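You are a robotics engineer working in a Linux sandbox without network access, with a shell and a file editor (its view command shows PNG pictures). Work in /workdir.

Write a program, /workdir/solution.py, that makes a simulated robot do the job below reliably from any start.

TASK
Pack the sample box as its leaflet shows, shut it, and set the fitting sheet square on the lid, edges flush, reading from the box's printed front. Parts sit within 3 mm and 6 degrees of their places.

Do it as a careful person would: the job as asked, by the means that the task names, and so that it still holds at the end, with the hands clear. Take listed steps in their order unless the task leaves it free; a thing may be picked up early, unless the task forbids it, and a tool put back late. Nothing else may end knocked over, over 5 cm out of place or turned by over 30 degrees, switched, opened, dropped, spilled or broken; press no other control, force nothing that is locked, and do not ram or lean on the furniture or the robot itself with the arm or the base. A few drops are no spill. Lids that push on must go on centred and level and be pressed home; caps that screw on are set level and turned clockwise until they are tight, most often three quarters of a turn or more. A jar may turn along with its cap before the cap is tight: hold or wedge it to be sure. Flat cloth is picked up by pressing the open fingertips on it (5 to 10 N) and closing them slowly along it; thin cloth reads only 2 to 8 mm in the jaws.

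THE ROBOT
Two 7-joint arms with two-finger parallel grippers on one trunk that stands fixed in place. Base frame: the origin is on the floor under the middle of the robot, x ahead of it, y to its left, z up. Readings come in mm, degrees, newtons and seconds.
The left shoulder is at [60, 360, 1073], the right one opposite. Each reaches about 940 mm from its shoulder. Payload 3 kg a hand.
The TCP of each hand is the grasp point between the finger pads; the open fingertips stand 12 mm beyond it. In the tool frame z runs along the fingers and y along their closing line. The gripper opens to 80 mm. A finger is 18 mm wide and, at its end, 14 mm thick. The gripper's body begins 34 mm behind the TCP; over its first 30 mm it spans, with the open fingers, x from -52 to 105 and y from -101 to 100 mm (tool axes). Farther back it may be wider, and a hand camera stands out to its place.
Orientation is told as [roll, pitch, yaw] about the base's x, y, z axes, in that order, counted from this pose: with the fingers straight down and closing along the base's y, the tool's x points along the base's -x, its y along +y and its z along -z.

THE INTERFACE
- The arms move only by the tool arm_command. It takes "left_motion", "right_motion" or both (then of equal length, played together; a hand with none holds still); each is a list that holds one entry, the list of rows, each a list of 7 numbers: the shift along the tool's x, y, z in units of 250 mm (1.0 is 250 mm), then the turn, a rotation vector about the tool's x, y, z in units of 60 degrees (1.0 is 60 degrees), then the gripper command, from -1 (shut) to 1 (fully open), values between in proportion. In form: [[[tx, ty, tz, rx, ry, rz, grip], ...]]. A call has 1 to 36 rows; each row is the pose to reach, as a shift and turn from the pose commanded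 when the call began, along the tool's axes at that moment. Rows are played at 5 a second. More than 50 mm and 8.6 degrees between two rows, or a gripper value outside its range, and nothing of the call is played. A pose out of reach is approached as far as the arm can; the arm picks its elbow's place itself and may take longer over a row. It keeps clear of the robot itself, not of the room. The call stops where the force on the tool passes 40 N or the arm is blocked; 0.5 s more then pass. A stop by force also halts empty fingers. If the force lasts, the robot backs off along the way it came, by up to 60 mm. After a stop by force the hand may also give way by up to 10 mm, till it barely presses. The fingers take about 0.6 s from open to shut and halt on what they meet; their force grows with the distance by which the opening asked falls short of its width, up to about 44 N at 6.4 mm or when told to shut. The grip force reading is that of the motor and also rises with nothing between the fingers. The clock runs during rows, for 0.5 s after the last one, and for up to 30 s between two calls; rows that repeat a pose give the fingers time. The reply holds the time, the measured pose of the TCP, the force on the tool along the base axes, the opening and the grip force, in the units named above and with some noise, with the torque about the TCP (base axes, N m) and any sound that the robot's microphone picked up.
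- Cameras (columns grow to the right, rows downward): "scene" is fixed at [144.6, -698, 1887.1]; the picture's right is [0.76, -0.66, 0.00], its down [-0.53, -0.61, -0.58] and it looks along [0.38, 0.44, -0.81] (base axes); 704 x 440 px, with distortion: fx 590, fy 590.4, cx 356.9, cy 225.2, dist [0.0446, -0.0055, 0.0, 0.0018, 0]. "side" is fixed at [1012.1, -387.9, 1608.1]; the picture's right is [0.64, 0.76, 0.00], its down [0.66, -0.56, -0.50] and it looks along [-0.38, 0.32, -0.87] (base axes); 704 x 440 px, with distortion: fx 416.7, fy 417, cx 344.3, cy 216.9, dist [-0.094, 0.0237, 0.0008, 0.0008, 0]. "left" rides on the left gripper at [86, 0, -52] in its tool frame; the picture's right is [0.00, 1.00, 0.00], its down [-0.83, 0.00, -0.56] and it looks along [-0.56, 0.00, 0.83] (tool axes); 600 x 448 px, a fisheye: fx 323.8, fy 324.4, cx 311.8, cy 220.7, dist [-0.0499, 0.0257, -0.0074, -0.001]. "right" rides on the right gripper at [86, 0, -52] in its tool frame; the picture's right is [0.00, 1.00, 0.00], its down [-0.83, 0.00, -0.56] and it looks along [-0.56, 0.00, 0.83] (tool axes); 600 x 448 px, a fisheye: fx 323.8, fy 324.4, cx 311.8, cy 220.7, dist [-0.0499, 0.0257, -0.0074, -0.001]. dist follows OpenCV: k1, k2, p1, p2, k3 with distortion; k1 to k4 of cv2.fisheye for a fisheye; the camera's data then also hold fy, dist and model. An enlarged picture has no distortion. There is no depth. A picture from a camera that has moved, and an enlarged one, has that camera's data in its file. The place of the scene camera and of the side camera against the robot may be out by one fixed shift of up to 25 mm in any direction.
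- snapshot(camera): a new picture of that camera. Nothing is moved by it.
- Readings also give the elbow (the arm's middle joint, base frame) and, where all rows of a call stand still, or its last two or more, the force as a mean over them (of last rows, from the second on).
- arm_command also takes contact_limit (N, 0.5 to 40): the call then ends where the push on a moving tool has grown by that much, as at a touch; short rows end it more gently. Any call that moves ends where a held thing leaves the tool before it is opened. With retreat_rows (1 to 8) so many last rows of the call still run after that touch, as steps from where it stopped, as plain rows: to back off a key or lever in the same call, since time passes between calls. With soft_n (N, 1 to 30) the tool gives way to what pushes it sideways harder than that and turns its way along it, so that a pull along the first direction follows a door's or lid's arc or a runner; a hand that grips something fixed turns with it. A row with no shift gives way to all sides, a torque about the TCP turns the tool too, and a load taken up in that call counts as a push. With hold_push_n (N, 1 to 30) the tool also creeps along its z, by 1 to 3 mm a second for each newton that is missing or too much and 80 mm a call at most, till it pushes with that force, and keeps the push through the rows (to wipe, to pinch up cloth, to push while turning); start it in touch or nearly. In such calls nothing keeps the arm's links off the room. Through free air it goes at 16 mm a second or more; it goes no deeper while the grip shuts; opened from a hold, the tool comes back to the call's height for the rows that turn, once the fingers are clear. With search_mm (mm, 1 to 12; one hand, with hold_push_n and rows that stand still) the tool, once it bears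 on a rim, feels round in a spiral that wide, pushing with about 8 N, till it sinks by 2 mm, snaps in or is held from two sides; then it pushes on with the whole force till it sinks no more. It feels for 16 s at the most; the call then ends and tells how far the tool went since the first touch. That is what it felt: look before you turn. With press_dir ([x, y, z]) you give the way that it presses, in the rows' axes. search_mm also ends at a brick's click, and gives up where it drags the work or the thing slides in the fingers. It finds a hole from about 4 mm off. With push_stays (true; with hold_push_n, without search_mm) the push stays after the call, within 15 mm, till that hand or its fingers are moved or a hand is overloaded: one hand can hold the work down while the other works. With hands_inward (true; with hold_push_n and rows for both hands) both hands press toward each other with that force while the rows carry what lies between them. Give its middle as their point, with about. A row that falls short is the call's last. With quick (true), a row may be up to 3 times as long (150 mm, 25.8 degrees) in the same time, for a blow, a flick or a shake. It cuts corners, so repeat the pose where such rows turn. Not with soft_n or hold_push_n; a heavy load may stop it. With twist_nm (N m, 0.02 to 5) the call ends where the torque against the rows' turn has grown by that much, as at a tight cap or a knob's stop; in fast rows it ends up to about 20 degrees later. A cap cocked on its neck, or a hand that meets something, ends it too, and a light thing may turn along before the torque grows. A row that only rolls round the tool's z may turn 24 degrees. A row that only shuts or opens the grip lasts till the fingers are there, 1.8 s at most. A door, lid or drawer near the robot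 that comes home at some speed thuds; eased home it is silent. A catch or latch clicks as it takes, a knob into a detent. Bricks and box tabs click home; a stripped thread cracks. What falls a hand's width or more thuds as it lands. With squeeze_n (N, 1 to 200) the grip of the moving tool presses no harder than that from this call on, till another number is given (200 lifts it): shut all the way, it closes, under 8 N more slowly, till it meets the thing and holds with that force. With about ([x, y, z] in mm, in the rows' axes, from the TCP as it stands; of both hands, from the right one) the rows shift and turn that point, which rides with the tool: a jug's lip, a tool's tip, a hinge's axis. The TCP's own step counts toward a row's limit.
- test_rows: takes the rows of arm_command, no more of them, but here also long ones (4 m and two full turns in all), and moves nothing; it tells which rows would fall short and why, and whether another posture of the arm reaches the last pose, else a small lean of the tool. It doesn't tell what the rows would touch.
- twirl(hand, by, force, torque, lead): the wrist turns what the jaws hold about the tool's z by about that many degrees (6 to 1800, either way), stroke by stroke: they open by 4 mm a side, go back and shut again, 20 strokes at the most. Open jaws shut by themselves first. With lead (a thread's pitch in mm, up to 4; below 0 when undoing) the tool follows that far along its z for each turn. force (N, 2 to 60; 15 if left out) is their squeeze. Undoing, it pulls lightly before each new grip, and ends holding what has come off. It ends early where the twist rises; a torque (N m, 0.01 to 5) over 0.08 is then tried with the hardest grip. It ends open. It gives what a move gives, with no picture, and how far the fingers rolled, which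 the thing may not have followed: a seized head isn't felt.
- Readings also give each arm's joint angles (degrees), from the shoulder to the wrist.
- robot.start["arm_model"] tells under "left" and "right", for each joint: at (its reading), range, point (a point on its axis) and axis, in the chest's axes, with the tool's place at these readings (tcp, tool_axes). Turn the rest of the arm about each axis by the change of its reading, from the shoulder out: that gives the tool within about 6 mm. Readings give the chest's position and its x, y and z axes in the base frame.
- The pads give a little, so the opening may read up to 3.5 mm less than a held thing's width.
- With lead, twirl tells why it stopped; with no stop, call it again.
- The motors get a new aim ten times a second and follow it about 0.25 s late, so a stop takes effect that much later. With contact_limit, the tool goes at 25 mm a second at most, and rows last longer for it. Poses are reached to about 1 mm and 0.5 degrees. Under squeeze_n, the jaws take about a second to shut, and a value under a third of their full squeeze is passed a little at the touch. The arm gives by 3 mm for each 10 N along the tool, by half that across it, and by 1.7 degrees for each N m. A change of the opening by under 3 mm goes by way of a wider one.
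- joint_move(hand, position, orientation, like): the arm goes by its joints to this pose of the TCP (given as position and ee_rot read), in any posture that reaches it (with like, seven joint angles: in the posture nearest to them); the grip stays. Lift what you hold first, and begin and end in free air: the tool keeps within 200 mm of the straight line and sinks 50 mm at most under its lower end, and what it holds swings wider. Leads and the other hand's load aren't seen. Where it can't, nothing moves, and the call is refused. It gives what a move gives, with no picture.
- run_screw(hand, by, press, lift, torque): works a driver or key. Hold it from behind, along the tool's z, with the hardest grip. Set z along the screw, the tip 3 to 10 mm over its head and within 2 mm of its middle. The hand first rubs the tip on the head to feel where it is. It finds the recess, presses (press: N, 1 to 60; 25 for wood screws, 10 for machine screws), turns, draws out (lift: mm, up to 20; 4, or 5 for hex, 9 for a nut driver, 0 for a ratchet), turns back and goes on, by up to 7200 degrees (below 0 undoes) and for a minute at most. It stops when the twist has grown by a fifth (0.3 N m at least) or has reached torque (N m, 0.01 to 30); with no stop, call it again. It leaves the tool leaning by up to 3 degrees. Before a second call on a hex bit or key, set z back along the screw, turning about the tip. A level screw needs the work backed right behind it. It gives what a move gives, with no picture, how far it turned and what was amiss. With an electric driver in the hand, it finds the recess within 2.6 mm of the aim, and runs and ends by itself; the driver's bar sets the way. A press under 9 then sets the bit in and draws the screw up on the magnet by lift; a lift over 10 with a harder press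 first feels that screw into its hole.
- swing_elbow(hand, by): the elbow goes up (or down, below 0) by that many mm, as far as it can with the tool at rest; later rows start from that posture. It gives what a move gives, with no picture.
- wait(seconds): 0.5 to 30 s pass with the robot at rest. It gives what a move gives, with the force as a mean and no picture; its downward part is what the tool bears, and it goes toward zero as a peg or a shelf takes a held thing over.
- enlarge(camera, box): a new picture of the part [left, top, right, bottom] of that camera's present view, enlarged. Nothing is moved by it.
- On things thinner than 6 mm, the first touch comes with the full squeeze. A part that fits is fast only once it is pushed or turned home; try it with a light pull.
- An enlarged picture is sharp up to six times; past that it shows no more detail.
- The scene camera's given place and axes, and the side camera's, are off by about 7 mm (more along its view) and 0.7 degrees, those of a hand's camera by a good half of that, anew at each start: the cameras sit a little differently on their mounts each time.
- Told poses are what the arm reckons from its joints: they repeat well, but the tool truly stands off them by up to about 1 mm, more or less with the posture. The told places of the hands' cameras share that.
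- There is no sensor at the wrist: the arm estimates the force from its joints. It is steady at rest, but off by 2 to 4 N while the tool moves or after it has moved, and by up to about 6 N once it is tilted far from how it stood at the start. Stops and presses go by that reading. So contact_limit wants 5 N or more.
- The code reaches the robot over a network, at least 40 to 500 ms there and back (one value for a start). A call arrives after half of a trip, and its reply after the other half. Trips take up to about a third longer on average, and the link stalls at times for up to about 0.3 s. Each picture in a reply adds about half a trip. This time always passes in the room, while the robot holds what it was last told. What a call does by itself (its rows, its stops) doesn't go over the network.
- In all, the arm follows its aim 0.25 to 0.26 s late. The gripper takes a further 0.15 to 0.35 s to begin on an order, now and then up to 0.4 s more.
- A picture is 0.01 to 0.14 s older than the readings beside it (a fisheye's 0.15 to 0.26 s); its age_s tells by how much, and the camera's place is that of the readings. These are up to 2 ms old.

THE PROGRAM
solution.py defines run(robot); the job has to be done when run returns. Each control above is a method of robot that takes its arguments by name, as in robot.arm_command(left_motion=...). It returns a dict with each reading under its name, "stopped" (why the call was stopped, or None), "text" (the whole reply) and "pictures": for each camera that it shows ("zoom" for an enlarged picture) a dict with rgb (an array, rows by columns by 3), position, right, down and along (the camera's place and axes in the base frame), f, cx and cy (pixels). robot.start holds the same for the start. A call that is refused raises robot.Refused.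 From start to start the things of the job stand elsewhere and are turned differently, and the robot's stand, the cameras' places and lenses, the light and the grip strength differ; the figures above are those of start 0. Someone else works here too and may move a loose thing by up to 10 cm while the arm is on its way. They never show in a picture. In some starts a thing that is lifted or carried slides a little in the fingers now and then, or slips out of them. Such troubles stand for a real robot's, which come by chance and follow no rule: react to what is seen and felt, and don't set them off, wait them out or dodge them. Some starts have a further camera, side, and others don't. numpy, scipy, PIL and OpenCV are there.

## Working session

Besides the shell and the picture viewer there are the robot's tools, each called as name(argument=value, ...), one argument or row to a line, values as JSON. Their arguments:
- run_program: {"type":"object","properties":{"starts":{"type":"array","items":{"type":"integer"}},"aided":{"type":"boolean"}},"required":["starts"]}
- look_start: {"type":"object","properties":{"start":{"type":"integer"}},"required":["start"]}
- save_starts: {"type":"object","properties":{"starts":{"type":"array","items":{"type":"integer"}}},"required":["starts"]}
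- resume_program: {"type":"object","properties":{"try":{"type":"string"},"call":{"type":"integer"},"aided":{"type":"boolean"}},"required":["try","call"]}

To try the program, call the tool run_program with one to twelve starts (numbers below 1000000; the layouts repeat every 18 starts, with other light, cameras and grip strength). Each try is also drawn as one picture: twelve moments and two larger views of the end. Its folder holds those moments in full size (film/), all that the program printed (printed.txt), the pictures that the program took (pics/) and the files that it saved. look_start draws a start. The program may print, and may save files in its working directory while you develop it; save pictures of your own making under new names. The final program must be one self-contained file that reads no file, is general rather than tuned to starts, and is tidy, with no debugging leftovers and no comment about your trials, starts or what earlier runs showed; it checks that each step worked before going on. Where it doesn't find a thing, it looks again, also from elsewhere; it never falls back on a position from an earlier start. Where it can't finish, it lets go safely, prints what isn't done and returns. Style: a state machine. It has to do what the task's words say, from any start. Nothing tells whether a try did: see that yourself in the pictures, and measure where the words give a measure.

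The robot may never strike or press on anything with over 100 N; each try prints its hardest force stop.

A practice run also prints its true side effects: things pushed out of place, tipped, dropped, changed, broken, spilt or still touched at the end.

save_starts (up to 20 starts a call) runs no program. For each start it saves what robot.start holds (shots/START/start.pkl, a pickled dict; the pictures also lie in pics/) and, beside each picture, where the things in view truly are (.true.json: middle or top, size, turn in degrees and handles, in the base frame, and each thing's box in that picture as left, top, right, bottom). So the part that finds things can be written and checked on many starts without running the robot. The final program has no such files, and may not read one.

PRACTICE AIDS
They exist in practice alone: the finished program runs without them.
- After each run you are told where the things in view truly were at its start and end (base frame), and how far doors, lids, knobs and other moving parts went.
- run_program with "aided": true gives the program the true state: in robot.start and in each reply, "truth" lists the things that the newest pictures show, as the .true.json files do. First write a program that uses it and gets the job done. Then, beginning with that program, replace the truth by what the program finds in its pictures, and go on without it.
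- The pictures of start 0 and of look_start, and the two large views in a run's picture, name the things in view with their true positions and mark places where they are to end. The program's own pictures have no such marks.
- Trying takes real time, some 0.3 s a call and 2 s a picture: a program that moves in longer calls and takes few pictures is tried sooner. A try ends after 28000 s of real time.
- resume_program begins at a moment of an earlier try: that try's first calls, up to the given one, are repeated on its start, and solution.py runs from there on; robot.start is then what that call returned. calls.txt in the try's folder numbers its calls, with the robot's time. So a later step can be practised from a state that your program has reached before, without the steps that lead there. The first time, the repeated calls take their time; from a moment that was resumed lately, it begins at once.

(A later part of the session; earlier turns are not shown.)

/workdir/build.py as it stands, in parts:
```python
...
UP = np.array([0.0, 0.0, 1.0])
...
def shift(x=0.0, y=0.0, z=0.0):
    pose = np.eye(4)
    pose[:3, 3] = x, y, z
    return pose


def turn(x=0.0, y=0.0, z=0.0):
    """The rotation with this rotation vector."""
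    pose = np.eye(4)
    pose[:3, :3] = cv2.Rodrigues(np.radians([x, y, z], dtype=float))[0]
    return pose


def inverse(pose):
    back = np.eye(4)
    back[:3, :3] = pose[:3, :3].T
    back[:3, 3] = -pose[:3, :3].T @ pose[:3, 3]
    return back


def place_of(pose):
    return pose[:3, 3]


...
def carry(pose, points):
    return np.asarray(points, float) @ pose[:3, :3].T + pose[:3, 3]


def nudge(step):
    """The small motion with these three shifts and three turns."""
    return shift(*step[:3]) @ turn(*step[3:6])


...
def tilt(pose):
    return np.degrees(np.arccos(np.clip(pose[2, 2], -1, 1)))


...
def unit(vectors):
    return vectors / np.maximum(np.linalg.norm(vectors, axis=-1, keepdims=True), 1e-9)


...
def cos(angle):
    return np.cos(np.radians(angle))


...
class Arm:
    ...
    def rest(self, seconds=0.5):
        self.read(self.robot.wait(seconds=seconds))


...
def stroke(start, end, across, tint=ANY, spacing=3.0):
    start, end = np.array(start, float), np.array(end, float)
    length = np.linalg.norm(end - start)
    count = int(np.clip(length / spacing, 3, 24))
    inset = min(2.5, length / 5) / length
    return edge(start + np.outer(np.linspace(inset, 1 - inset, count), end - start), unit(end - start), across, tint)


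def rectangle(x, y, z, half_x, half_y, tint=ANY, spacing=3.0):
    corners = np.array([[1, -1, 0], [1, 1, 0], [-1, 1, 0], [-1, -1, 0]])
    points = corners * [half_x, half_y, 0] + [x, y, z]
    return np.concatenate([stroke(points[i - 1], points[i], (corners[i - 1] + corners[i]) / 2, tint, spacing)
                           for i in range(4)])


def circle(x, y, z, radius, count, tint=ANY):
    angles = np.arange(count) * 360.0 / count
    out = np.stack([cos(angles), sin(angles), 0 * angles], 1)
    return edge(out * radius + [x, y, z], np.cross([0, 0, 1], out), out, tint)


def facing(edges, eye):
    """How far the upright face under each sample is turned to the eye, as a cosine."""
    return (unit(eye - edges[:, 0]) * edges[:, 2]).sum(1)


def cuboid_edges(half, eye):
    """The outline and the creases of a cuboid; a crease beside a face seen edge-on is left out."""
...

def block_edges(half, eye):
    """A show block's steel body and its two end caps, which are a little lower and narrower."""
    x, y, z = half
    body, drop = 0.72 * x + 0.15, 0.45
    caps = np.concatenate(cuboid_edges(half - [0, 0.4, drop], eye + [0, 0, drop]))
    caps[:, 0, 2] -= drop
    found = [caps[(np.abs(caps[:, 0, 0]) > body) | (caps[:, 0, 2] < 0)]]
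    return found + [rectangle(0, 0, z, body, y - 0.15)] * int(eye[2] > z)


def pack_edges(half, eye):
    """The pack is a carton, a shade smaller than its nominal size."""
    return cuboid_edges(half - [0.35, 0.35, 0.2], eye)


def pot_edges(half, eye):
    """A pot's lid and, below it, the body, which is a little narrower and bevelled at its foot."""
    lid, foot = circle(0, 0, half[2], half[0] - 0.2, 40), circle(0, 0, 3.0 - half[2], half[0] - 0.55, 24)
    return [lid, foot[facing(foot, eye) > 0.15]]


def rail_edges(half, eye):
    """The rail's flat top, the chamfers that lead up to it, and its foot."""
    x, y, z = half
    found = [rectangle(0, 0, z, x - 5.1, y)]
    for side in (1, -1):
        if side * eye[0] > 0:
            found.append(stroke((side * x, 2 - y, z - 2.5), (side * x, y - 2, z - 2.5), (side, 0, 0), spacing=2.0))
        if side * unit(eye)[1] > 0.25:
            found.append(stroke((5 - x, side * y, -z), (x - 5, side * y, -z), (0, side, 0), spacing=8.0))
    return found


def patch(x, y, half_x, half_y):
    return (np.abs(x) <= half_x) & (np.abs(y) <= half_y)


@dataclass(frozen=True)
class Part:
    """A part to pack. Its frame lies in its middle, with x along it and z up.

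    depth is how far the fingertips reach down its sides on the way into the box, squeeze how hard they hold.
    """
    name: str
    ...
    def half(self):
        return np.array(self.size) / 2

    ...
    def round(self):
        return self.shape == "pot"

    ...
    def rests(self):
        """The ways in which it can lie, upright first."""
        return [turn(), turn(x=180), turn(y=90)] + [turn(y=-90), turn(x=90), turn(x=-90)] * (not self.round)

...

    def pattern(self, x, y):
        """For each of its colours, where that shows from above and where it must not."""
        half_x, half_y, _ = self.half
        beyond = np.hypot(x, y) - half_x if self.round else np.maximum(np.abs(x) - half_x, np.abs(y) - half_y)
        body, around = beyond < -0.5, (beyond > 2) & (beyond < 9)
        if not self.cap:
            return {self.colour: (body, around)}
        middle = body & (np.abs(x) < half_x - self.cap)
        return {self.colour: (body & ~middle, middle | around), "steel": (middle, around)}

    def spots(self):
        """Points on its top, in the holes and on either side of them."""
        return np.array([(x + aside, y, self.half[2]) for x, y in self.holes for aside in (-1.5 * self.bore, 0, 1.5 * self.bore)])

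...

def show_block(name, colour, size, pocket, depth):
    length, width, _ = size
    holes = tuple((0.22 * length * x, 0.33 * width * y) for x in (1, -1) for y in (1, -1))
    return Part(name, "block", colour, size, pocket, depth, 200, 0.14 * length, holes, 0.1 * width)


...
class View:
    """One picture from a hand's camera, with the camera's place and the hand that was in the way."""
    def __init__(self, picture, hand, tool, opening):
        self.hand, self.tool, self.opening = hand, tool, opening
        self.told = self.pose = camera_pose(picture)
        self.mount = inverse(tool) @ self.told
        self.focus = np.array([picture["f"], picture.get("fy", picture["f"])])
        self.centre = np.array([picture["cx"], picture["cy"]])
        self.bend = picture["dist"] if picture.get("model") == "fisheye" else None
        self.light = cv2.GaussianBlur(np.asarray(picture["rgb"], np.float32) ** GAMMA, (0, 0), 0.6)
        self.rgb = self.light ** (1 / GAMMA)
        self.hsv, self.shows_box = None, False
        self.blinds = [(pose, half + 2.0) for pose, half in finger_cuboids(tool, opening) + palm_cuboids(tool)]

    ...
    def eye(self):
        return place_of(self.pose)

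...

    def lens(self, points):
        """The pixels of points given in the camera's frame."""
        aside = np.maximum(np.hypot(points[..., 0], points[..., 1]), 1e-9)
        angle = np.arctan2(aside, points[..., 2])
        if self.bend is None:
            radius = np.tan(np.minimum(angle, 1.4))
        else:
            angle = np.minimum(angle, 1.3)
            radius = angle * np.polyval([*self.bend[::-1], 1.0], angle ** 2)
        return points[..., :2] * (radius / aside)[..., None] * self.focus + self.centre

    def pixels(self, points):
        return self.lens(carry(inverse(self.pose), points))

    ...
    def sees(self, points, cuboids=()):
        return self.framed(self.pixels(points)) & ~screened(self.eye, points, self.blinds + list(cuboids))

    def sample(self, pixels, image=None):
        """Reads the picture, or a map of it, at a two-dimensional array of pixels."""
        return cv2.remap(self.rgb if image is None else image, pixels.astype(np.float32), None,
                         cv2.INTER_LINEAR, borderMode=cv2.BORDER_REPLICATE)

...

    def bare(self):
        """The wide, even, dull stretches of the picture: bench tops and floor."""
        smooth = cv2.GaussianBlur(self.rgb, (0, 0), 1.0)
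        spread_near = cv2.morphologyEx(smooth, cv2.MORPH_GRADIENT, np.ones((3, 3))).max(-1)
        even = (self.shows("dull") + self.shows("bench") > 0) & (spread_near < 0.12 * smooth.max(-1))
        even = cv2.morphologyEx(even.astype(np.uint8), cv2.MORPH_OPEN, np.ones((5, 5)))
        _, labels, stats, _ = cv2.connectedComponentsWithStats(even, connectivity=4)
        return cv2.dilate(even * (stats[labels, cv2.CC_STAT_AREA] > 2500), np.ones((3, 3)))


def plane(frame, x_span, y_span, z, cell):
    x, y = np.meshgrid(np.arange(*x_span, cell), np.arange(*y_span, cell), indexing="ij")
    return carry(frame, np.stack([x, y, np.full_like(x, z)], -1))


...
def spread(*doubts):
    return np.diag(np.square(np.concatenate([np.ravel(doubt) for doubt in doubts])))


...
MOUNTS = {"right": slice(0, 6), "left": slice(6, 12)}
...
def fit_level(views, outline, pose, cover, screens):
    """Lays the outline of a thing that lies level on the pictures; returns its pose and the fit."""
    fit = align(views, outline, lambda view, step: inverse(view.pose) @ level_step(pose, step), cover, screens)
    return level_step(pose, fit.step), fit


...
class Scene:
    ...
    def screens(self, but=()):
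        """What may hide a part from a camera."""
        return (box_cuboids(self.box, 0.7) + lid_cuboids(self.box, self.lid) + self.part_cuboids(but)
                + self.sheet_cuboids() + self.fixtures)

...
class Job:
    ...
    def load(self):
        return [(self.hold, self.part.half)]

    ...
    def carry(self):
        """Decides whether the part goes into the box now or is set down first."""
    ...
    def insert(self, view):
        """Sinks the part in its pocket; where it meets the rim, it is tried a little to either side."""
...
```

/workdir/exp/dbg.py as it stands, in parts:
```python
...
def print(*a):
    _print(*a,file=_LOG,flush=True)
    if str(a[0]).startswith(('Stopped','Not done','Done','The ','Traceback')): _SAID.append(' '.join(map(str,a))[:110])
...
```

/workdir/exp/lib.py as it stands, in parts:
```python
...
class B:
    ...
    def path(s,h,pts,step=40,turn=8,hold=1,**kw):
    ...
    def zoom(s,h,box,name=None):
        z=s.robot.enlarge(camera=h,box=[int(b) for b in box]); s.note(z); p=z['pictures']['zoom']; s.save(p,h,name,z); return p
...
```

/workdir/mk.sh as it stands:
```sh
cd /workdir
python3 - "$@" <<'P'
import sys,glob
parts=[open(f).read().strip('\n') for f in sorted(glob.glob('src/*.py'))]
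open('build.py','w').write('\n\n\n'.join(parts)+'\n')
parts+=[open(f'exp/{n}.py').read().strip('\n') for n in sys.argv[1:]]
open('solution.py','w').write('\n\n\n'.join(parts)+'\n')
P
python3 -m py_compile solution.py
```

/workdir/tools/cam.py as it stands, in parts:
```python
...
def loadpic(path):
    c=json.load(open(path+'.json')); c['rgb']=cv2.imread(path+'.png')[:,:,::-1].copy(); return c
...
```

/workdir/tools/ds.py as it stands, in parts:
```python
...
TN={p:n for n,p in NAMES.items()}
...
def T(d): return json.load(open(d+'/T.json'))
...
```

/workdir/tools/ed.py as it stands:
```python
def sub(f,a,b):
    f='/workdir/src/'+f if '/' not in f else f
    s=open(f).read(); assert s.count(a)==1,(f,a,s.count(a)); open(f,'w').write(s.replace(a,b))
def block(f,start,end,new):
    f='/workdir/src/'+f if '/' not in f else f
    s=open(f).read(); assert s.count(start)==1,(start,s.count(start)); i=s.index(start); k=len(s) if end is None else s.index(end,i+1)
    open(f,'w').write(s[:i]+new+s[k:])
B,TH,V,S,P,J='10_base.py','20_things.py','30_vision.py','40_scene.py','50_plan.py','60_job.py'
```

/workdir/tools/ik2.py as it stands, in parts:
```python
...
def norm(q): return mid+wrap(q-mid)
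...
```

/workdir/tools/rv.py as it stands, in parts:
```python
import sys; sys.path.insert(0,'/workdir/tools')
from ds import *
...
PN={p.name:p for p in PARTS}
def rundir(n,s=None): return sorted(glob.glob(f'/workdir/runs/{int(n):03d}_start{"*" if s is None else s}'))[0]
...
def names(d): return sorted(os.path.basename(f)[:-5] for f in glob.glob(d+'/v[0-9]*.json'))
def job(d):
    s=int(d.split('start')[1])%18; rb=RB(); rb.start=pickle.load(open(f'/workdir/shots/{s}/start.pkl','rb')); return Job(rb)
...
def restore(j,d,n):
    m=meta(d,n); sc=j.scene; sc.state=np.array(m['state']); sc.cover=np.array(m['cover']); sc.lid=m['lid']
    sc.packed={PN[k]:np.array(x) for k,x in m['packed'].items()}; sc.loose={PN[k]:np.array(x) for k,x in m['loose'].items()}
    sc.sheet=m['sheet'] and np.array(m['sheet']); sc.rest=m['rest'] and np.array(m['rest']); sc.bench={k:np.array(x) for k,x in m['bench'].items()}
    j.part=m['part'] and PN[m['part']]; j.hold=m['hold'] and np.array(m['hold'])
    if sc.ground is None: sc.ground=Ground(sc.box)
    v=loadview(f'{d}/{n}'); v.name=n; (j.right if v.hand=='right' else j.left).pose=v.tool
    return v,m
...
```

View /tmp/a.png

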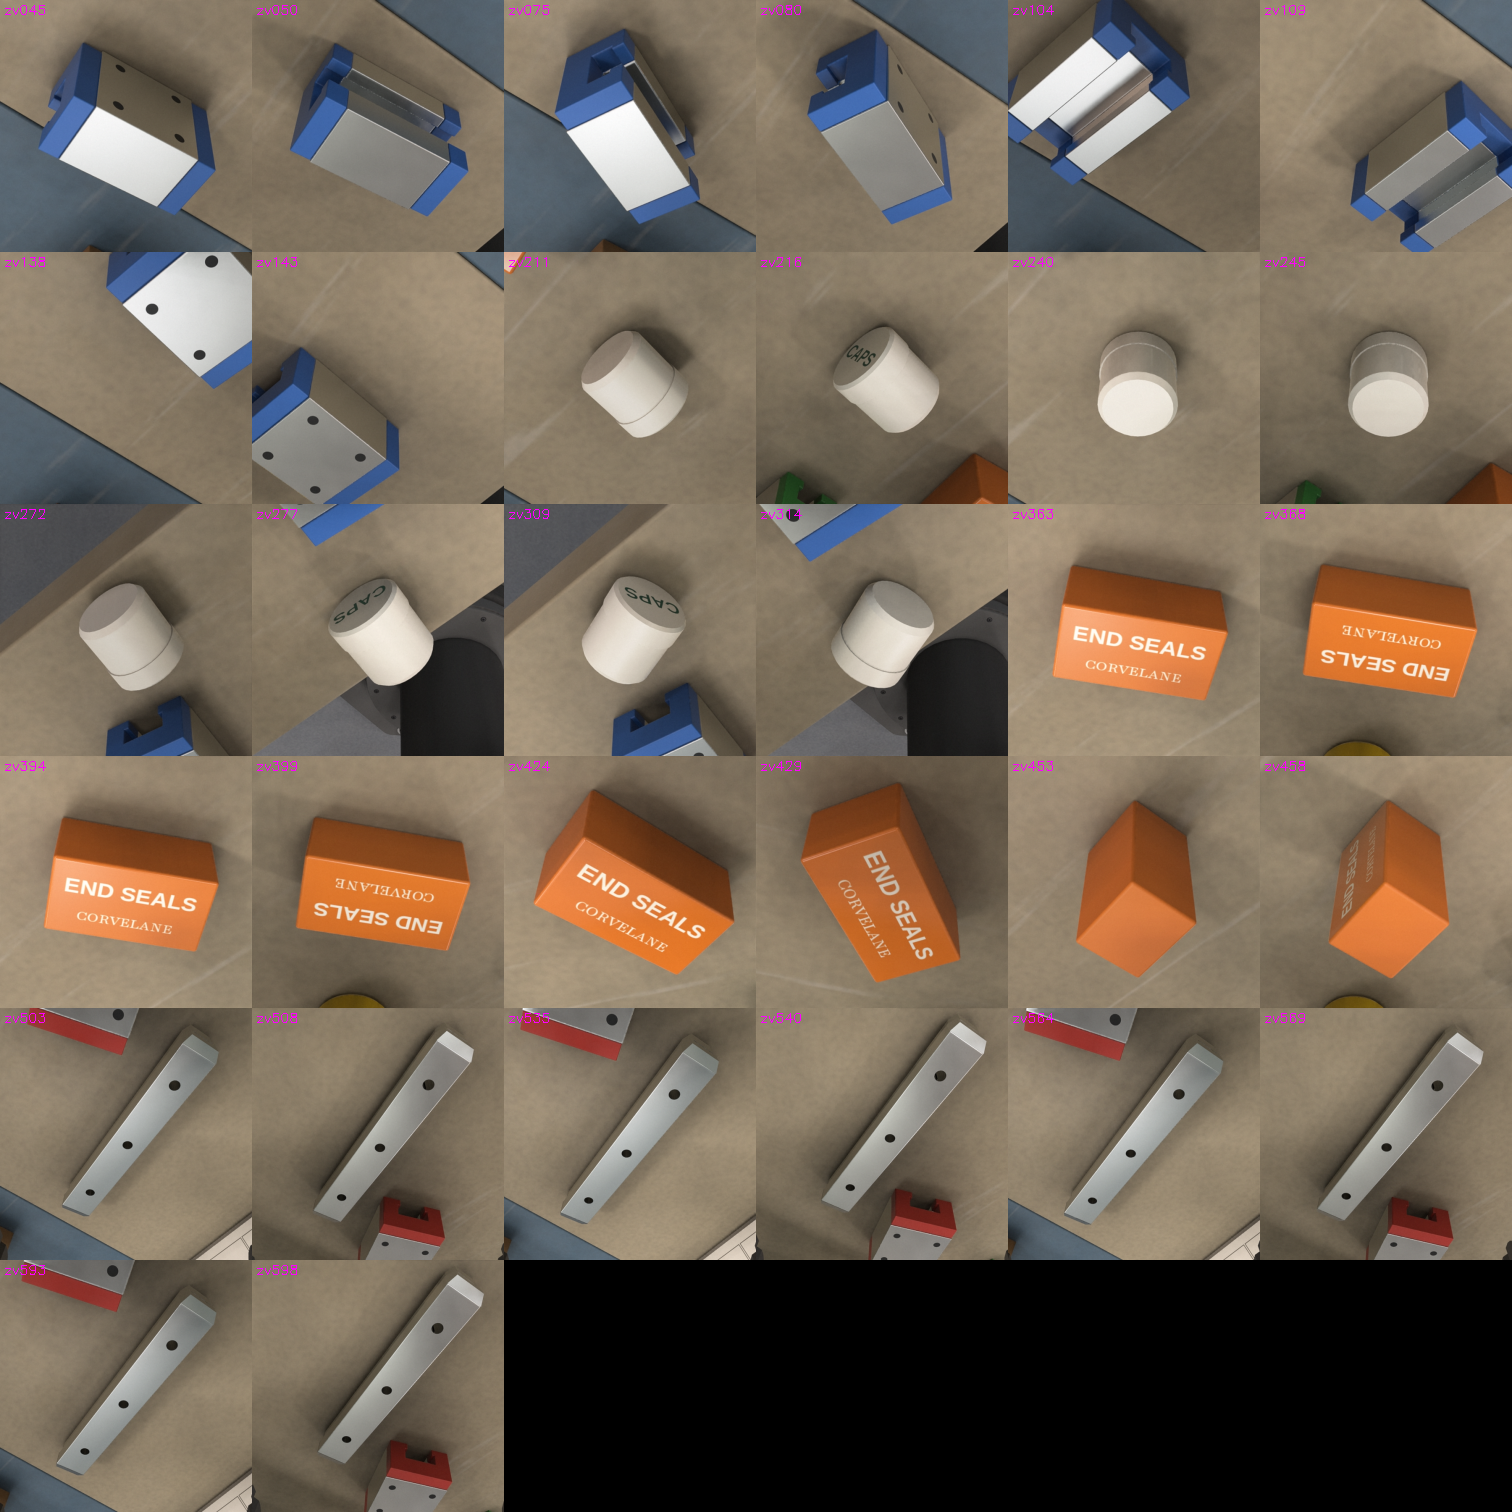

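```bash
cd /workdir; cp -r src /tmp/src_c7a; cat > /tmp/e2.py <<'E'
import sys; sys.path.insert(0,'/workdir/tools')
from ed import *
block(TH,'def block_edges','def pack_edges','''def block_edges(half, eye):
    """A show block's steel body and its two end caps, which are a little lower and narrower."""
    x, y, z = half
    body, drop = 0.72 * x + 0.15, 0.45
    caps = np.concatenate(cuboid_edges(half - [0, 0.4, drop], eye + [0, 0, drop]))
    caps[:, 0, 2] -= drop
    found = [caps[(np.abs(caps[:, 0, 0]) > body) | (caps[:, 0, 2] < 0) | (eye[2] <= z)]]
    side = np.sign(eye[1]) * y
    if unit(eye - [0, side, 0])[1] * np.sign(side) > 0.5:
        found += [stroke((end * body, side, -z), (end * body, side, z), (end, 0, 0)) for end in (1, -1)]
    return found + [rectangle(0, 0, z, body, y - 0.15)] * int(eye[2] > z)


''')
block(TH,'def pot_edges','def patch','''def pot_edges(half, eye):
    """A pot's lid and, below it, the body, which is a little narrower and bevelled at its foot."""
    radius, _, z = half
    lid, foot = circle(0, 0, z, radius - 0.2, 40), circle(0, 0, 3.0 - z, radius - 0.55, 24)
    found = [lid if eye[2] > z else lid[facing(lid, eye) > 0.15],
             foot[facing(foot, eye) > 0.15] if eye[2] > -z else circle(0, 0, -z, radius - 1.9, 32)]
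    if abs(unit(eye)[2]) < cos(45):
        bearing, aside = np.degrees([np.arctan2(eye[1], eye[0]), np.arccos(radius / np.hypot(*eye[:2]))])
        for out in (turn(z=bearing + side * aside)[:3, 0] for side in (1, -1)):
            found.append(stroke(out * (radius - 0.55) - UP * z, out * (radius - 0.2) + UP * z, out, spacing=1.5))
    return found


def rail_edges(half, eye):
    """The rail's flat top, the chamfers that lead up to it, and its foot."""
    x, y, z = half
    if unit(eye)[2] < 0.25:
        return cuboid_edges(half, eye)
    found = [rectangle(0, 0, z, x - 5.1, y)]
    for side in (1, -1):
        if side * eye[0] > 0:
            found.append(stroke((side * x, 2 - y, z - 2.5), (side * x, y - 2, z - 2.5), (side, 0, 0), spacing=2.0))
        if side * unit(eye)[1] > 0.25:
            found.append(stroke((5 - x, side * y, -z), (x - 5, side * y, -z), (0, side, 0), spacing=8.0))
    return found


''')
block(TH,'    def pattern(self, x, y):','def show_block','''    def pattern(self, rest):
        """For each of its colours, where that shows from above in this rest and where it must not."""
        half_x, half_y, _ = np.abs(rest[:3, :3]) @ self.half
        lengthwise = abs(rest[0, 0]) > 0.5

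        def pattern(x, y):
            beyond = np.hypot(x, y) - half_x if self.round and lengthwise else np.maximum(np.abs(x) - half_x, np.abs(y) - half_y)
            body, around = beyond < -0.5, (beyond > 2) & (beyond < 9)
            if not (self.cap and lengthwise):
                return {self.colour: (body, around)}
            middle = body & (np.abs(x) < half_x - self.cap)
            return {self.colour: (body & ~middle, middle | around), "steel": (middle, around)}
        return pattern

    def painted(self, pose):
        """Points that have its own colour and lie uppermost in this pose, from one end to the other."""
        spans = (np.linspace(0.7 - size / 2, size / 2 - 0.7, min(int(size / 1.5), 30)) for size in self.size)
        points = np.stack(np.meshgrid(*spans, indexing="ij"), -1).reshape(-1, 3)
        if self.round:
            points = points[np.hypot(points[:, 0], points[:, 1]) < self.half[0] - 0.5]
        elif self.cap:
            points = points[np.abs(points[:, 0]) > self.half[0] - self.cap]
        points = carry(pose, points)
        return points[points[:, 2] > points[:, 2].max() - 1.2]


''')
sub(V,'''    def bare(self):''','''    def spots(self, frame, holes, bore, cuboids):
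        """How much darker than all that is round them these holes in a face look, or None if they are hidden."""
        rings = np.array([np.r_[[(*hole, 0)], circle(*hole, 0, 1.1 * bore, 10)[:, 0]] for hole in holes])
        rings = carry(frame, rings)
        rings = rings[self.sees(rings, cuboids).all(1)]
        if not len(rings):
            return None
        shades = self.sample(self.pixels(rings)).sum(-1) + 10
        return np.median(1 - shades[:, 0] / shades[:, 1:].min(1))

    def lettering(self, frame, half_x, half_y, cuboids):
        """How much fine print the middle of a face shows, or None if it is hidden."""
        points = plane(frame, (-half_x, half_x), (-half_y, half_y), 0.0, 0.5)
        seen = self.sees(points, cuboids)
        if seen.mean() < 0.7:
            return None
        face = self.sample(self.pixels(points))
        detail = np.abs(face - cv2.GaussianBlur(face, (0, 0), 3.0)).max(-1) / (face.max(-1) + 10)
        return np.percentile(detail[seen], 75)

    def bare(self):''')
E
python3 /tmp/e2.py; sh mk.sh dbg; cat tools/ds.py | head -40; cat > tools/mk_marks.py <<'E'
import sys; sys.path.insert(0,'/workdir/tools')
from rv import *
rows=[]
def measure(v,p,pose,scr):
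    top=pose@shift(z=p.half[2]); e=carry(inverse(top),v.eye); c=unit(e)[2]; dist=np.linalg.norm(e)
    if c<0.1: return None
    m=v.spots(top,p.holes,p.bore,scr) if p.holes else v.lettering(top,*(p.half[:2]*(0.55 if p.round else 0.75)),scr)
    return None if m is None else (c,dist,m)
for d in sorted(glob.glob('/workdir/runs/02[789]_start*')):
    j=job(d); sc=j.scene; R={r['view']:r for r in json.load(open(d+'/rests.json'))} if os.path.exists(d+'/rests.json') else None
    for n in names(d)[11:]:
        if R and n not in R: continue
        v,m=restore(j,d,n); T={t['name']:t for t in m['truth'] or []}
        if v.hand!='right' or not (sc.loose): continue
        v.mount=v.mount@nudge(sc.state[MOUNTS[v.hand]]); v.pose=v.tool@v.mount
        for p,pose in list(sc.loose.items()):
            t=T.get(TN[p])
            if not t or np.linalg.norm(place_of(pose)-t['centre'])>4 or np.linalg.norm(place_of(pose)-v.eye)>360: continue
            if R:
                if R[n]['part']!=p.name: continue
                pose=np.array(R[n]['pose'])
            if abs(tilt(pose)-t['tilt'])>20: continue
            scr=sc.screens([p]); pose,fit=fit_level([v],p.outline,pose,spread(2,2,.4,.01 if p.round and abs(pose[2,2])>.9 else 3),scr)
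            if fit.matched<20: continue
            for k,r in enumerate(p.rests if p.shape=='rail' or p.round else [turn(),turn(x=180),turn(x=90),turn(x=-90)]):
                q=pose@r
                if p.shape=='rail' and k in(2,3): continue
                if k>1 and p.shape!='rail': q=q@shift(z=p.half[1]-p.half[2])
                if p.round and k>1: continue
                z=measure(v,p,q,scr)
                if z: rows.append((p.name,k==0,*z,d[-11:],n,fit.share,tilt(pose)))
pickle.dump(rows,open('/tmp/marks.pkl','wb'))
E
time python3 tools/mk_marks.py; cat > /tmp/m2.py <<'E'
import pickle,numpy as np
rows=pickle.load(open('/tmp/marks.pkl','rb'))
for name in dict.fromkeys(r[0] for r in rows):
    print(name)
    for lo,hi in ((0,.6),(.6,.9),(.9,1.3),(1.3,9)):
        for pos in (True,False):
            x=[r[4] for r in rows if r[0]==name and r[1]==pos and lo<=324*r[2]/r[3]<hi and r[2]>.3]
            if x: print('  ' ,(lo,hi),'+-'[not pos],len(x),np.percentile(x,[0,5,50,95,100]).round(3),end='')
        print()
E
python3 /tmp/m2.py
```

```text
import sys; sys.path[:0]=['/workdir','/workdir/tools']
import json,glob,time,cv2,numpy as np
from build import *
from cam import loadpic
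NAMES=dict(zip(['sample rail','small show block','medium show block','large show block','white cap pot','orange seal pack','yellow grease pot'],PARTS))
TN={p:n for n,p in NAMES.items()}
SETS=sorted(glob.glob('/workdir/runs/009_start*'),key=lambda d:int(d.split('start')[1]))
def loadview(path,hand=None):
    p=loadpic(path); n=path.split('/')[-1]
    return View(p,hand or p.get('hand') or ('left' if n[0]=='L' else 'right'),np.array(p['tool']),p['width'])
def T(d): return json.load(open(d+'/T.json'))
def truepose(t,part=None):
    return shift(*t['centre'][:2],TABLE+part.half[2])@turn(z=t['yaw'])
def truebox(T):
    t=T['white sample box']; return shift(*t['centre'][:2],TABLE)@turn(z=t['yaw']+90)
def draw(view,items,scale=2,img=None,cuboids=()):
    im=cv2.resize(view.rgb[:,:,::-1].clip(0,255).astype(np.uint8),None,fx=scale,fy=scale,interpolation=cv2.INTER_CUBIC) if img is None else img
    for pose,outline,col in items:
        e=outline(carry(inverse(pose),view.eye)); P=carry(pose,e[:,0]); P=P[view.sees(P,cuboids)]
        for u in (view.pixels(P)+.5)*scale-.5: cv2.circle(im,(int(u[0]*16),int(u[1]*16)),16,col,-1,cv2.LINE_AA,4)
    return im
large block
   (0, 0.6) + 13 [0.137 0.137 0.347 0.419 0.436]   (0, 0.6) - 14 [-0.209 -0.209 -0.049 -0.009  0.005]
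   (0.6, 0.9) + 26 [0.276 0.433 0.533 0.647 0.656]   (0.6, 0.9) - 18 [-0.452 -0.418 -0.295 -0.069 -0.047]
   (0.9, 1.3) + 31 [0.41  0.494 0.61  0.669 0.682]   (0.9, 1.3) - 28 [-1.097 -1.072 -0.293 -0.039 -0.009]
   (1.3, 9) + 46 [0.573 0.583 0.646 0.719 0.783]   (1.3, 9) - 14 [-1.411 -1.124 -0.464 -0.069 -0.049]
small block
   (0, 0.6) + 7 [0.014 0.025 0.082 0.138 0.145]   (0, 0.6) - 3 [-0.244 -0.238 -0.187 -0.075 -0.062]
   (0.6, 0.9) + 6 [0.093 0.093 0.176 0.42  0.448]   (0.6, 0.9) - 3 [-0.247 -0.227 -0.048 -0.037 -0.035]
   (0.9, 1.3) + 23 [0.149 0.231 0.316 0.572 0.588]   (0.9, 1.3) - 12 [-0.166 -0.163 -0.034 -0.016 -0.01 ]
   (1.3, 9) + 32 [0.469 0.524 0.637 0.736 0.776]   (1.3, 9) - 7 [-0.156 -0.139 -0.088 -0.04  -0.034]
white pot
   (0, 0.6) + 9 [0.01  0.011 0.019 0.04  0.042]   (0, 0.6) - 1 [0.01 0.01 0.01 0.01 0.01]
   (0.6, 0.9) + 17 [0.021 0.023 0.032 0.054 0.056]   (0.6, 0.9) - 3 [0.007 0.008 0.01  0.012 0.012]
   (0.9, 1.3) + 31 [0.023 0.025 0.039 0.099 0.111]
   (1.3, 9) + 30 [0.06  0.07  0.091 0.13  0.136]   (1.3, 9) - 4 [0.004 0.004 0.005 0.005 0.005]
orange pack
   (0, 0.6) + 12 [0.023 0.023 0.029 0.044 0.046]   (0, 0.6) - 12 [0.009 0.009 0.014 0.016 0.017]
   (0.6, 0.9) + 40 [0.027 0.028 0.042 0.056 0.069]   (0.6, 0.9) - 21 [0.006 0.009 0.013 0.019 0.02 ]
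   (0.9, 1.3) + 52 [0.023 0.026 0.047 0.066 0.074]   (0.9, 1.3) - 55 [0.007 0.008 0.011 0.022 0.113]
   (1.3, 9) + 61 [0.044 0.057 0.077 0.12  0.129]   (1.3, 9) - 14 [0.008 0.009 0.01  0.019 0.027]
yellow pot
   (0, 0.6) + 37 [0.009 0.013 0.026 0.034 0.042]
   (0.6, 0.9) + 28 [0.011 0.017 0.029 0.039 0.041]
   (0.9, 1.3) + 34 [0.017 0.019 0.023 0.052 0.053]
   (1.3, 9) + 30 [0.038 0.04  0.058 0.076 0.097]
medium block
   (0, 0.6) - 16 [-0.579 -0.39  -0.246 -0.186 -0.183]
   (0.6, 0.9) + 21 [0.217 0.218 0.288 0.523 0.538]   (0.6, 0.9) - 4 [-0.169 -0.162 -0.088 -0.044 -0.043]
   (0.9, 1.3) + 18 [0.258 0.374 0.578 0.635 0.644]   (0.9, 1.3) - 20 [-0.408 -0.315 -0.235 -0.062  0.023]
   (1.3, 9) + 40 [0.581 0.589 0.667 0.735 0.775]   (1.3, 9) - 13 [-1.471 -1.282 -0.415 -0.119 -0.099]
rail
   (0, 0.6) - 2 [-0.11  -0.109 -0.101 -0.094 -0.093]
   (0.6, 0.9) + 4 [0.714 0.724 0.792 0.821 0.824]   (0.6, 0.9) - 1 [-0.172 -0.172 -0.172 -0.172 -0.172]

   (1.3, 9) + 17 [0.726 0.765 0.839 0.905 0.907]
real	0m31.275s
user	0m58.491s
sys	0m0.420s
```

```bash
cd /workdir; ls runs/029_start8/pics | grep -i zoom | head -4; f=$(ls runs/029_start8/pics/*zoom*.json | head -1); cat $f | cut -c1-600; cat tools/cam.py | head -20; grep -n enlarge runs/029_start8/calls.txt | head -3;  ls runs/029_start8/pics | sed -n 20,40p | tr '\n' ' '
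```

```text
059_zoom.json
059_zoom.png
065_zoom.json
065_zoom.png
{"position": [445.8, -256.8, 903.5], "right": [0.7964, 0.6047, -0.0033], "down": [0.4959, -0.65, 0.5758], "along": [0.346, -0.4602, -0.8176], "f": 1445.6, "cx": 327.2, "cy": 317.2, "age_s": 0.22}
import numpy as np, cv2, json
def loadpic(path):
    c=json.load(open(path+'.json')); c['rgb']=cv2.imread(path+'.png')[:,:,::-1].copy(); return c
def project(c,P):
    P=np.asarray(P,float); R=np.array([c['right'],c['down'],c['along']],float)
    q=(P-np.array(c['position']))@R.T
    x=q[...,0]/q[...,2]; y=q[...,1]/q[...,2]
    m=c.get('model')
    if m=='fisheye':
        rr=np.hypot(q[...,0],q[...,1]); th=np.arctan2(rr,q[...,2]); k=c['dist']
        td=th*(1+k[0]*th**2+k[1]*th**4+k[2]*th**6+k[3]*th**8)
        x=q[...,0]/np.maximum(rr,1e-9)*td; y=q[...,1]/np.maximum(rr,1e-9)*td
    elif m=='radial':
        k1,k2,p1,p2,k3=c['dist']; r2=x*x+y*y; s=1+k1*r2+k2*r2**2+k3*r2**3
        x,y=x*s+2*p1*x*y+p2*(r2+2*x*x),y*s+p1*(r2+2*y*y)+2*p2*x*y
    return np.stack([c['f']*x+c['cx'],c.get('fy',c['f'])*y+c['cy']],-1)
def ortho(c,ctr,yaw,z,hx,hy,res=1):
    # image up = +x(local), image left = +y(local)
    u=np.arange(hx,-hx,-res); v=np.arange(hy,-hy,-res)
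    U,V=np.meshgrid(u,v,indexing='ij'); a=np.radians(yaw)
46:46 89.2 s enlarge
51:51 97.4 s enlarge
76:76 143.3 s enlarge
016_right.png 020_left.json 020_left.png 023_left.json 023_left.png 025_left.json 025_left.png 028_left.json 028_left.png 035_right.json 035_right.png 045_right.json 045_right.png 049_right.json 049_right.png 055_right.json 055_right.png 058_right.json 058_right.png 059_zoom.json 059_zoom.png 
```

```bash
cd /workdir; cat > /tmp/e3.py <<'E'
import sys; sys.path.insert(0,'/workdir/tools')
from ed import *
sub(V,'''        self.hsv, self.shows_box = None, False
''','''        self.hsv, self.zoom, self.shows_box = None, None, False
''')
sub(V,'''    def lens(self, points):''','''    def add_zoom(self, picture):
        """Keeps an enlarged picture that was taken from the same place."""
        self.zoom = View(picture, self.hand, self.tool, self.opening)
        self.zoom.pose = self.pose @ inverse(self.told) @ self.zoom.told

    def sharpness(self, frame):
        """The pixels to a mm on a face, given as a frame with z out of it; none if it is seen nearly edge-on."""
        toward = carry(inverse(frame), self.eye)
        return self.focus[0] * toward[2] / (toward @ toward) * (unit(toward)[2] > 0.25)

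    def lens(self, points):''')
sub(V,'''        face = self.sample(self.pixels(points))
        detail = np.abs(face - cv2.GaussianBlur(face, (0, 0), 3.0)).max(-1) / (face.max(-1) + 10)
''','''        fine, coarse = (cv2.GaussianBlur(self.sample(self.pixels(points)), (0, 0), blur) for blur in (0.6, 3.0))
        detail = np.abs(fine - coarse).max(-1) / (coarse.max(-1) + 10)
''')
E
python3 /tmp/e3.py; sh mk.sh dbg; cat > /tmp/m3.py <<'E'
import sys; sys.path.insert(0,'/workdir/tools')
from rv import *
d=rundir(29); j=job(d); sc=j.scene; Z=sorted(glob.glob(d+'/pics/*zoom.json')); k=0
for r in json.load(open(d+'/rests.json')):
    n=r['view']
    if not os.path.exists(f'{d}/z{n}.png'): continue
    z=loadpic(Z[k][:-5]); k+=1
    v,m=restore(j,d,n); p=PN[r['part']]; v.mount=v.mount@nudge(sc.state[MOUNTS[v.hand]]); v.pose=v.tool@v.mount; v.add_zoom(z)
    t=[t for t in m['truth'] if t['name']==TN[p]][0]; pose=np.array(r['pose']); pose[:3,3]=t['centre']; scr=sc.screens([p])
    pose,fit=fit_level([v],p.outline,pose,spread(2,2,.4,.01 if p.round and abs(pose[2,2])>.9 else 3),scr); out=[]
    for i,q in enumerate([turn(),turn(x=180),turn(x=90),turn(x=-90)][:2 if p.round else 4]):
        top=pose@q@shift(z=p.half[2 if i<2 else 1])
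        for w in (v,v.zoom):
            if w.sharpness(top):
                x=w.spots(top,p.holes,p.bore,scr) if p.holes else w.lettering(top,*(p.half[:2]*(0.55 if p.round else 0.75)),scr)
                out.append(f"{'+-'[i>0]}{'z' if w is v.zoom else ''}({w.sharpness(top):.1f}) {x if x is None else round(float(x),3)}")
    print(n,p.name,t['tilt'],round(fit.share,2),(place_of(pose)-t['centre']).round(1),*out)
E
python3 /tmp/m3.py; python3 tools/mk_marks.py; python3 /tmp/m2.py | grep -A4 "pot\|pack"
```

```text
v045 medium block 90 0.93 [ 0.1  0.  -0.1] +(0.7) 0.39 +z(3.3) 0.637 -(1.4) -1.462 -z(6.2) -3.315
v050 medium block 90 0.91 [-0.2 -0.3  0. ] -(0.8) -0.05 -z(3.4) -0.023 -(1.4) -0.38 -z(6.2) -0.68
v075 medium block 90 0.81 [-0.2 -0.2 -0. ] -(1.4) -1.104 -z(6.2) -1.102
v080 medium block 90 0.88 [ 0.2 -0.8 -0.2] -(1.4) -0.345 -z(6.2) -1.309
v104 medium block 180 0.82 [-0.6  0.5  0.1] -(1.5) -0.027 -z(6.6) -0.025 -(0.4) -0.269 -z(2.0) -0.03
v109 medium block 180 0.84 [ 0.1 -0.   0.1] -(1.3) -0.014 -z(5.6) -0.01 -(0.7) -0.188 -z(2.9) -0.018
v138 medium block 0 0.47 [-2.9 -3.3  0.1] -(1.6) -0.366 -z(7.0) -0.04
v143 medium block 0 0.39 [-3.1 -2.6  0.1] +(0.7) -0.104 +z(3.2) -0.029 -(1.2) -0.329 -z(5.2) -1.873
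v211 white pot 90 0.96 [-0.8  0.1 -0.3] -(0.6) 0.009 -z(2.7) 0.007
v216 white pot 90 0.75 [ 0.1 -0.5 -0.1] +(0.6) 0.047 +z(2.8) 0.132
v240 white pot 180 0.83 [-0.1 -0.3 -0.1] -(1.4) 0.003 -z(6.1) 0.003
v245 white pot 180 0.91 [ 0.4 -0.  -0.1] -(1.4) 0.004 -z(6.2) 0.004
v272 white pot 90 0.96 [-0.8  0.4 -0.3] -(0.7) 0.007 -z(3.1) 0.007
v277 white pot 90 0.75 [ 0.6 -0.6 -0.1] +(0.7) 0.03 +z(3.2) 0.107
v309 white pot 90 0.82 [-0.3  0.  -0. ] +(0.8) 0.039 +z(3.5) 0.126
v314 white pot 90 0.99 [ 0.6 -0.7 -0.3] -(0.8) 0.011 -z(3.5) 0.009
v363 orange pack 0 0.99 [-0.6  0.2 -0.1] +(1.4) 0.044 +z(6.2) 0.091 -(0.9) 0.013 -z(4.0) 0.008
v368 orange pack 0 0.99 [ 0.6 -0.9 -0.2] +(1.4) 0.058 +z(6.2) 0.114 -(0.9) 0.012 -z(3.9) 0.008
v394 orange pack 0 1.0 [-0.4  0.9 -0.1] +(1.4) 0.045 +z(6.2) 0.093 -(0.9) 0.012 -z(3.9) 0.008
v399 orange pack 0 0.99 [ 0.6 -0.3 -0.2] +(1.4) 0.059 +z(6.2) 0.118 -(0.9) 0.011 -z(4.0) 0.008
v424 orange pack 0 0.98 [-0.9  0.5 -0.2] +(1.4) 0.057 +z(6.3) 0.112 -(0.9) 0.013 -z(4.1) 0.008
v429 orange pack 0 0.97 [-1.   0.4 -0.1] +(1.5) 0.06 +z(6.6) 0.114
v453 orange pack 90 0.97 [-0.7  0.4 -0.2] -(0.5) 0.006 -z(2.1) 0.005 -(0.7) 0.008 -z(3.0) 0.006
v458 orange pack 90 0.98 [ 0.2 -0.8 -0.2] +(0.5) 0.02 +z(2.2) 0.052 -(0.7) 0.008 -z(3.0) 0.005
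v503 rail 0 0.9 [ 0.1  0.6 -0.3] +(1.3) 0.892 +z(3.3) 0.817
v508 rail 0 0.86 [ 0.6 -0.2 -0.3] +(1.4) 0.903 +z(3.5) 0.78
v535 rail 0 0.87 [-0.9  0.7 -0.4] +(1.3) 0.887 +z(3.3) 0.813
v540 rail 0 0.85 [-0.3  0.2 -0.2] +(1.4) 0.908 +z(3.5) 0.773 -(0.4) -0.179 -z(1.1) -0.449
v564 rail 0 0.87 [-1.   1.  -0.4] +(1.4) 0.904 +z(3.4) 0.805
v569 rail 0 0.86 [-0.6 -0.6 -0.3] +(1.4) 0.9 +z(3.5) 0.782 -(0.4) -0.167 -z(1.1) -0.741
v593 rail 0 0.89 [-0.3  0.2 -0.3] +(1.4) 0.847 +z(3.3) 0.825 -(0.4) -0.051 -z(1.0) -0.239
v598 rail 0 0.86 [ 0.1 -0.3 -0.2] +(1.4) 0.918 +z(3.5) 0.783 -(0.4) -0.154 -z(1.1) -0.506
white pot
   (0, 0.6) + 9 [0.009 0.01  0.018 0.038 0.04 ]   (0, 0.6) - 1 [0.009 0.009 0.009 0.009 0.009]
   (0.6, 0.9) + 17 [0.019 0.021 0.03  0.05  0.051]   (0.6, 0.9) - 3 [0.007 0.007 0.009 0.011 0.011]
   (0.9, 1.3) + 31 [0.022 0.023 0.036 0.091 0.101]
   (1.3, 9) + 30 [0.056 0.062 0.081 0.117 0.127]   (1.3, 9) - 4 [0.003 0.003 0.004 0.004 0.004]
orange pack
   (0, 0.6) + 12 [0.021 0.021 0.027 0.041 0.043]   (0, 0.6) - 12 [0.008 0.008 0.013 0.015 0.015]
   (0.6, 0.9) + 40 [0.026 0.027 0.039 0.052 0.064]   (0.6, 0.9) - 21 [0.005 0.008 0.012 0.016 0.016]
   (0.9, 1.3) + 52 [0.022 0.024 0.044 0.062 0.068]   (0.9, 1.3) - 55 [0.006 0.007 0.01  0.019 0.11 ]
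   (1.3, 9) + 61 [0.04  0.052 0.069 0.097 0.107]   (1.3, 9) - 14 [0.007 0.008 0.009 0.016 0.021]
yellow pot
   (0, 0.6) + 37 [0.008 0.012 0.025 0.032 0.04 ]
   (0.6, 0.9) + 28 [0.01  0.016 0.028 0.037 0.038]
   (0.9, 1.3) + 34 [0.016 0.018 0.022 0.048 0.048]
   (1.3, 9) + 30 [0.035 0.037 0.052 0.067 0.083]
```

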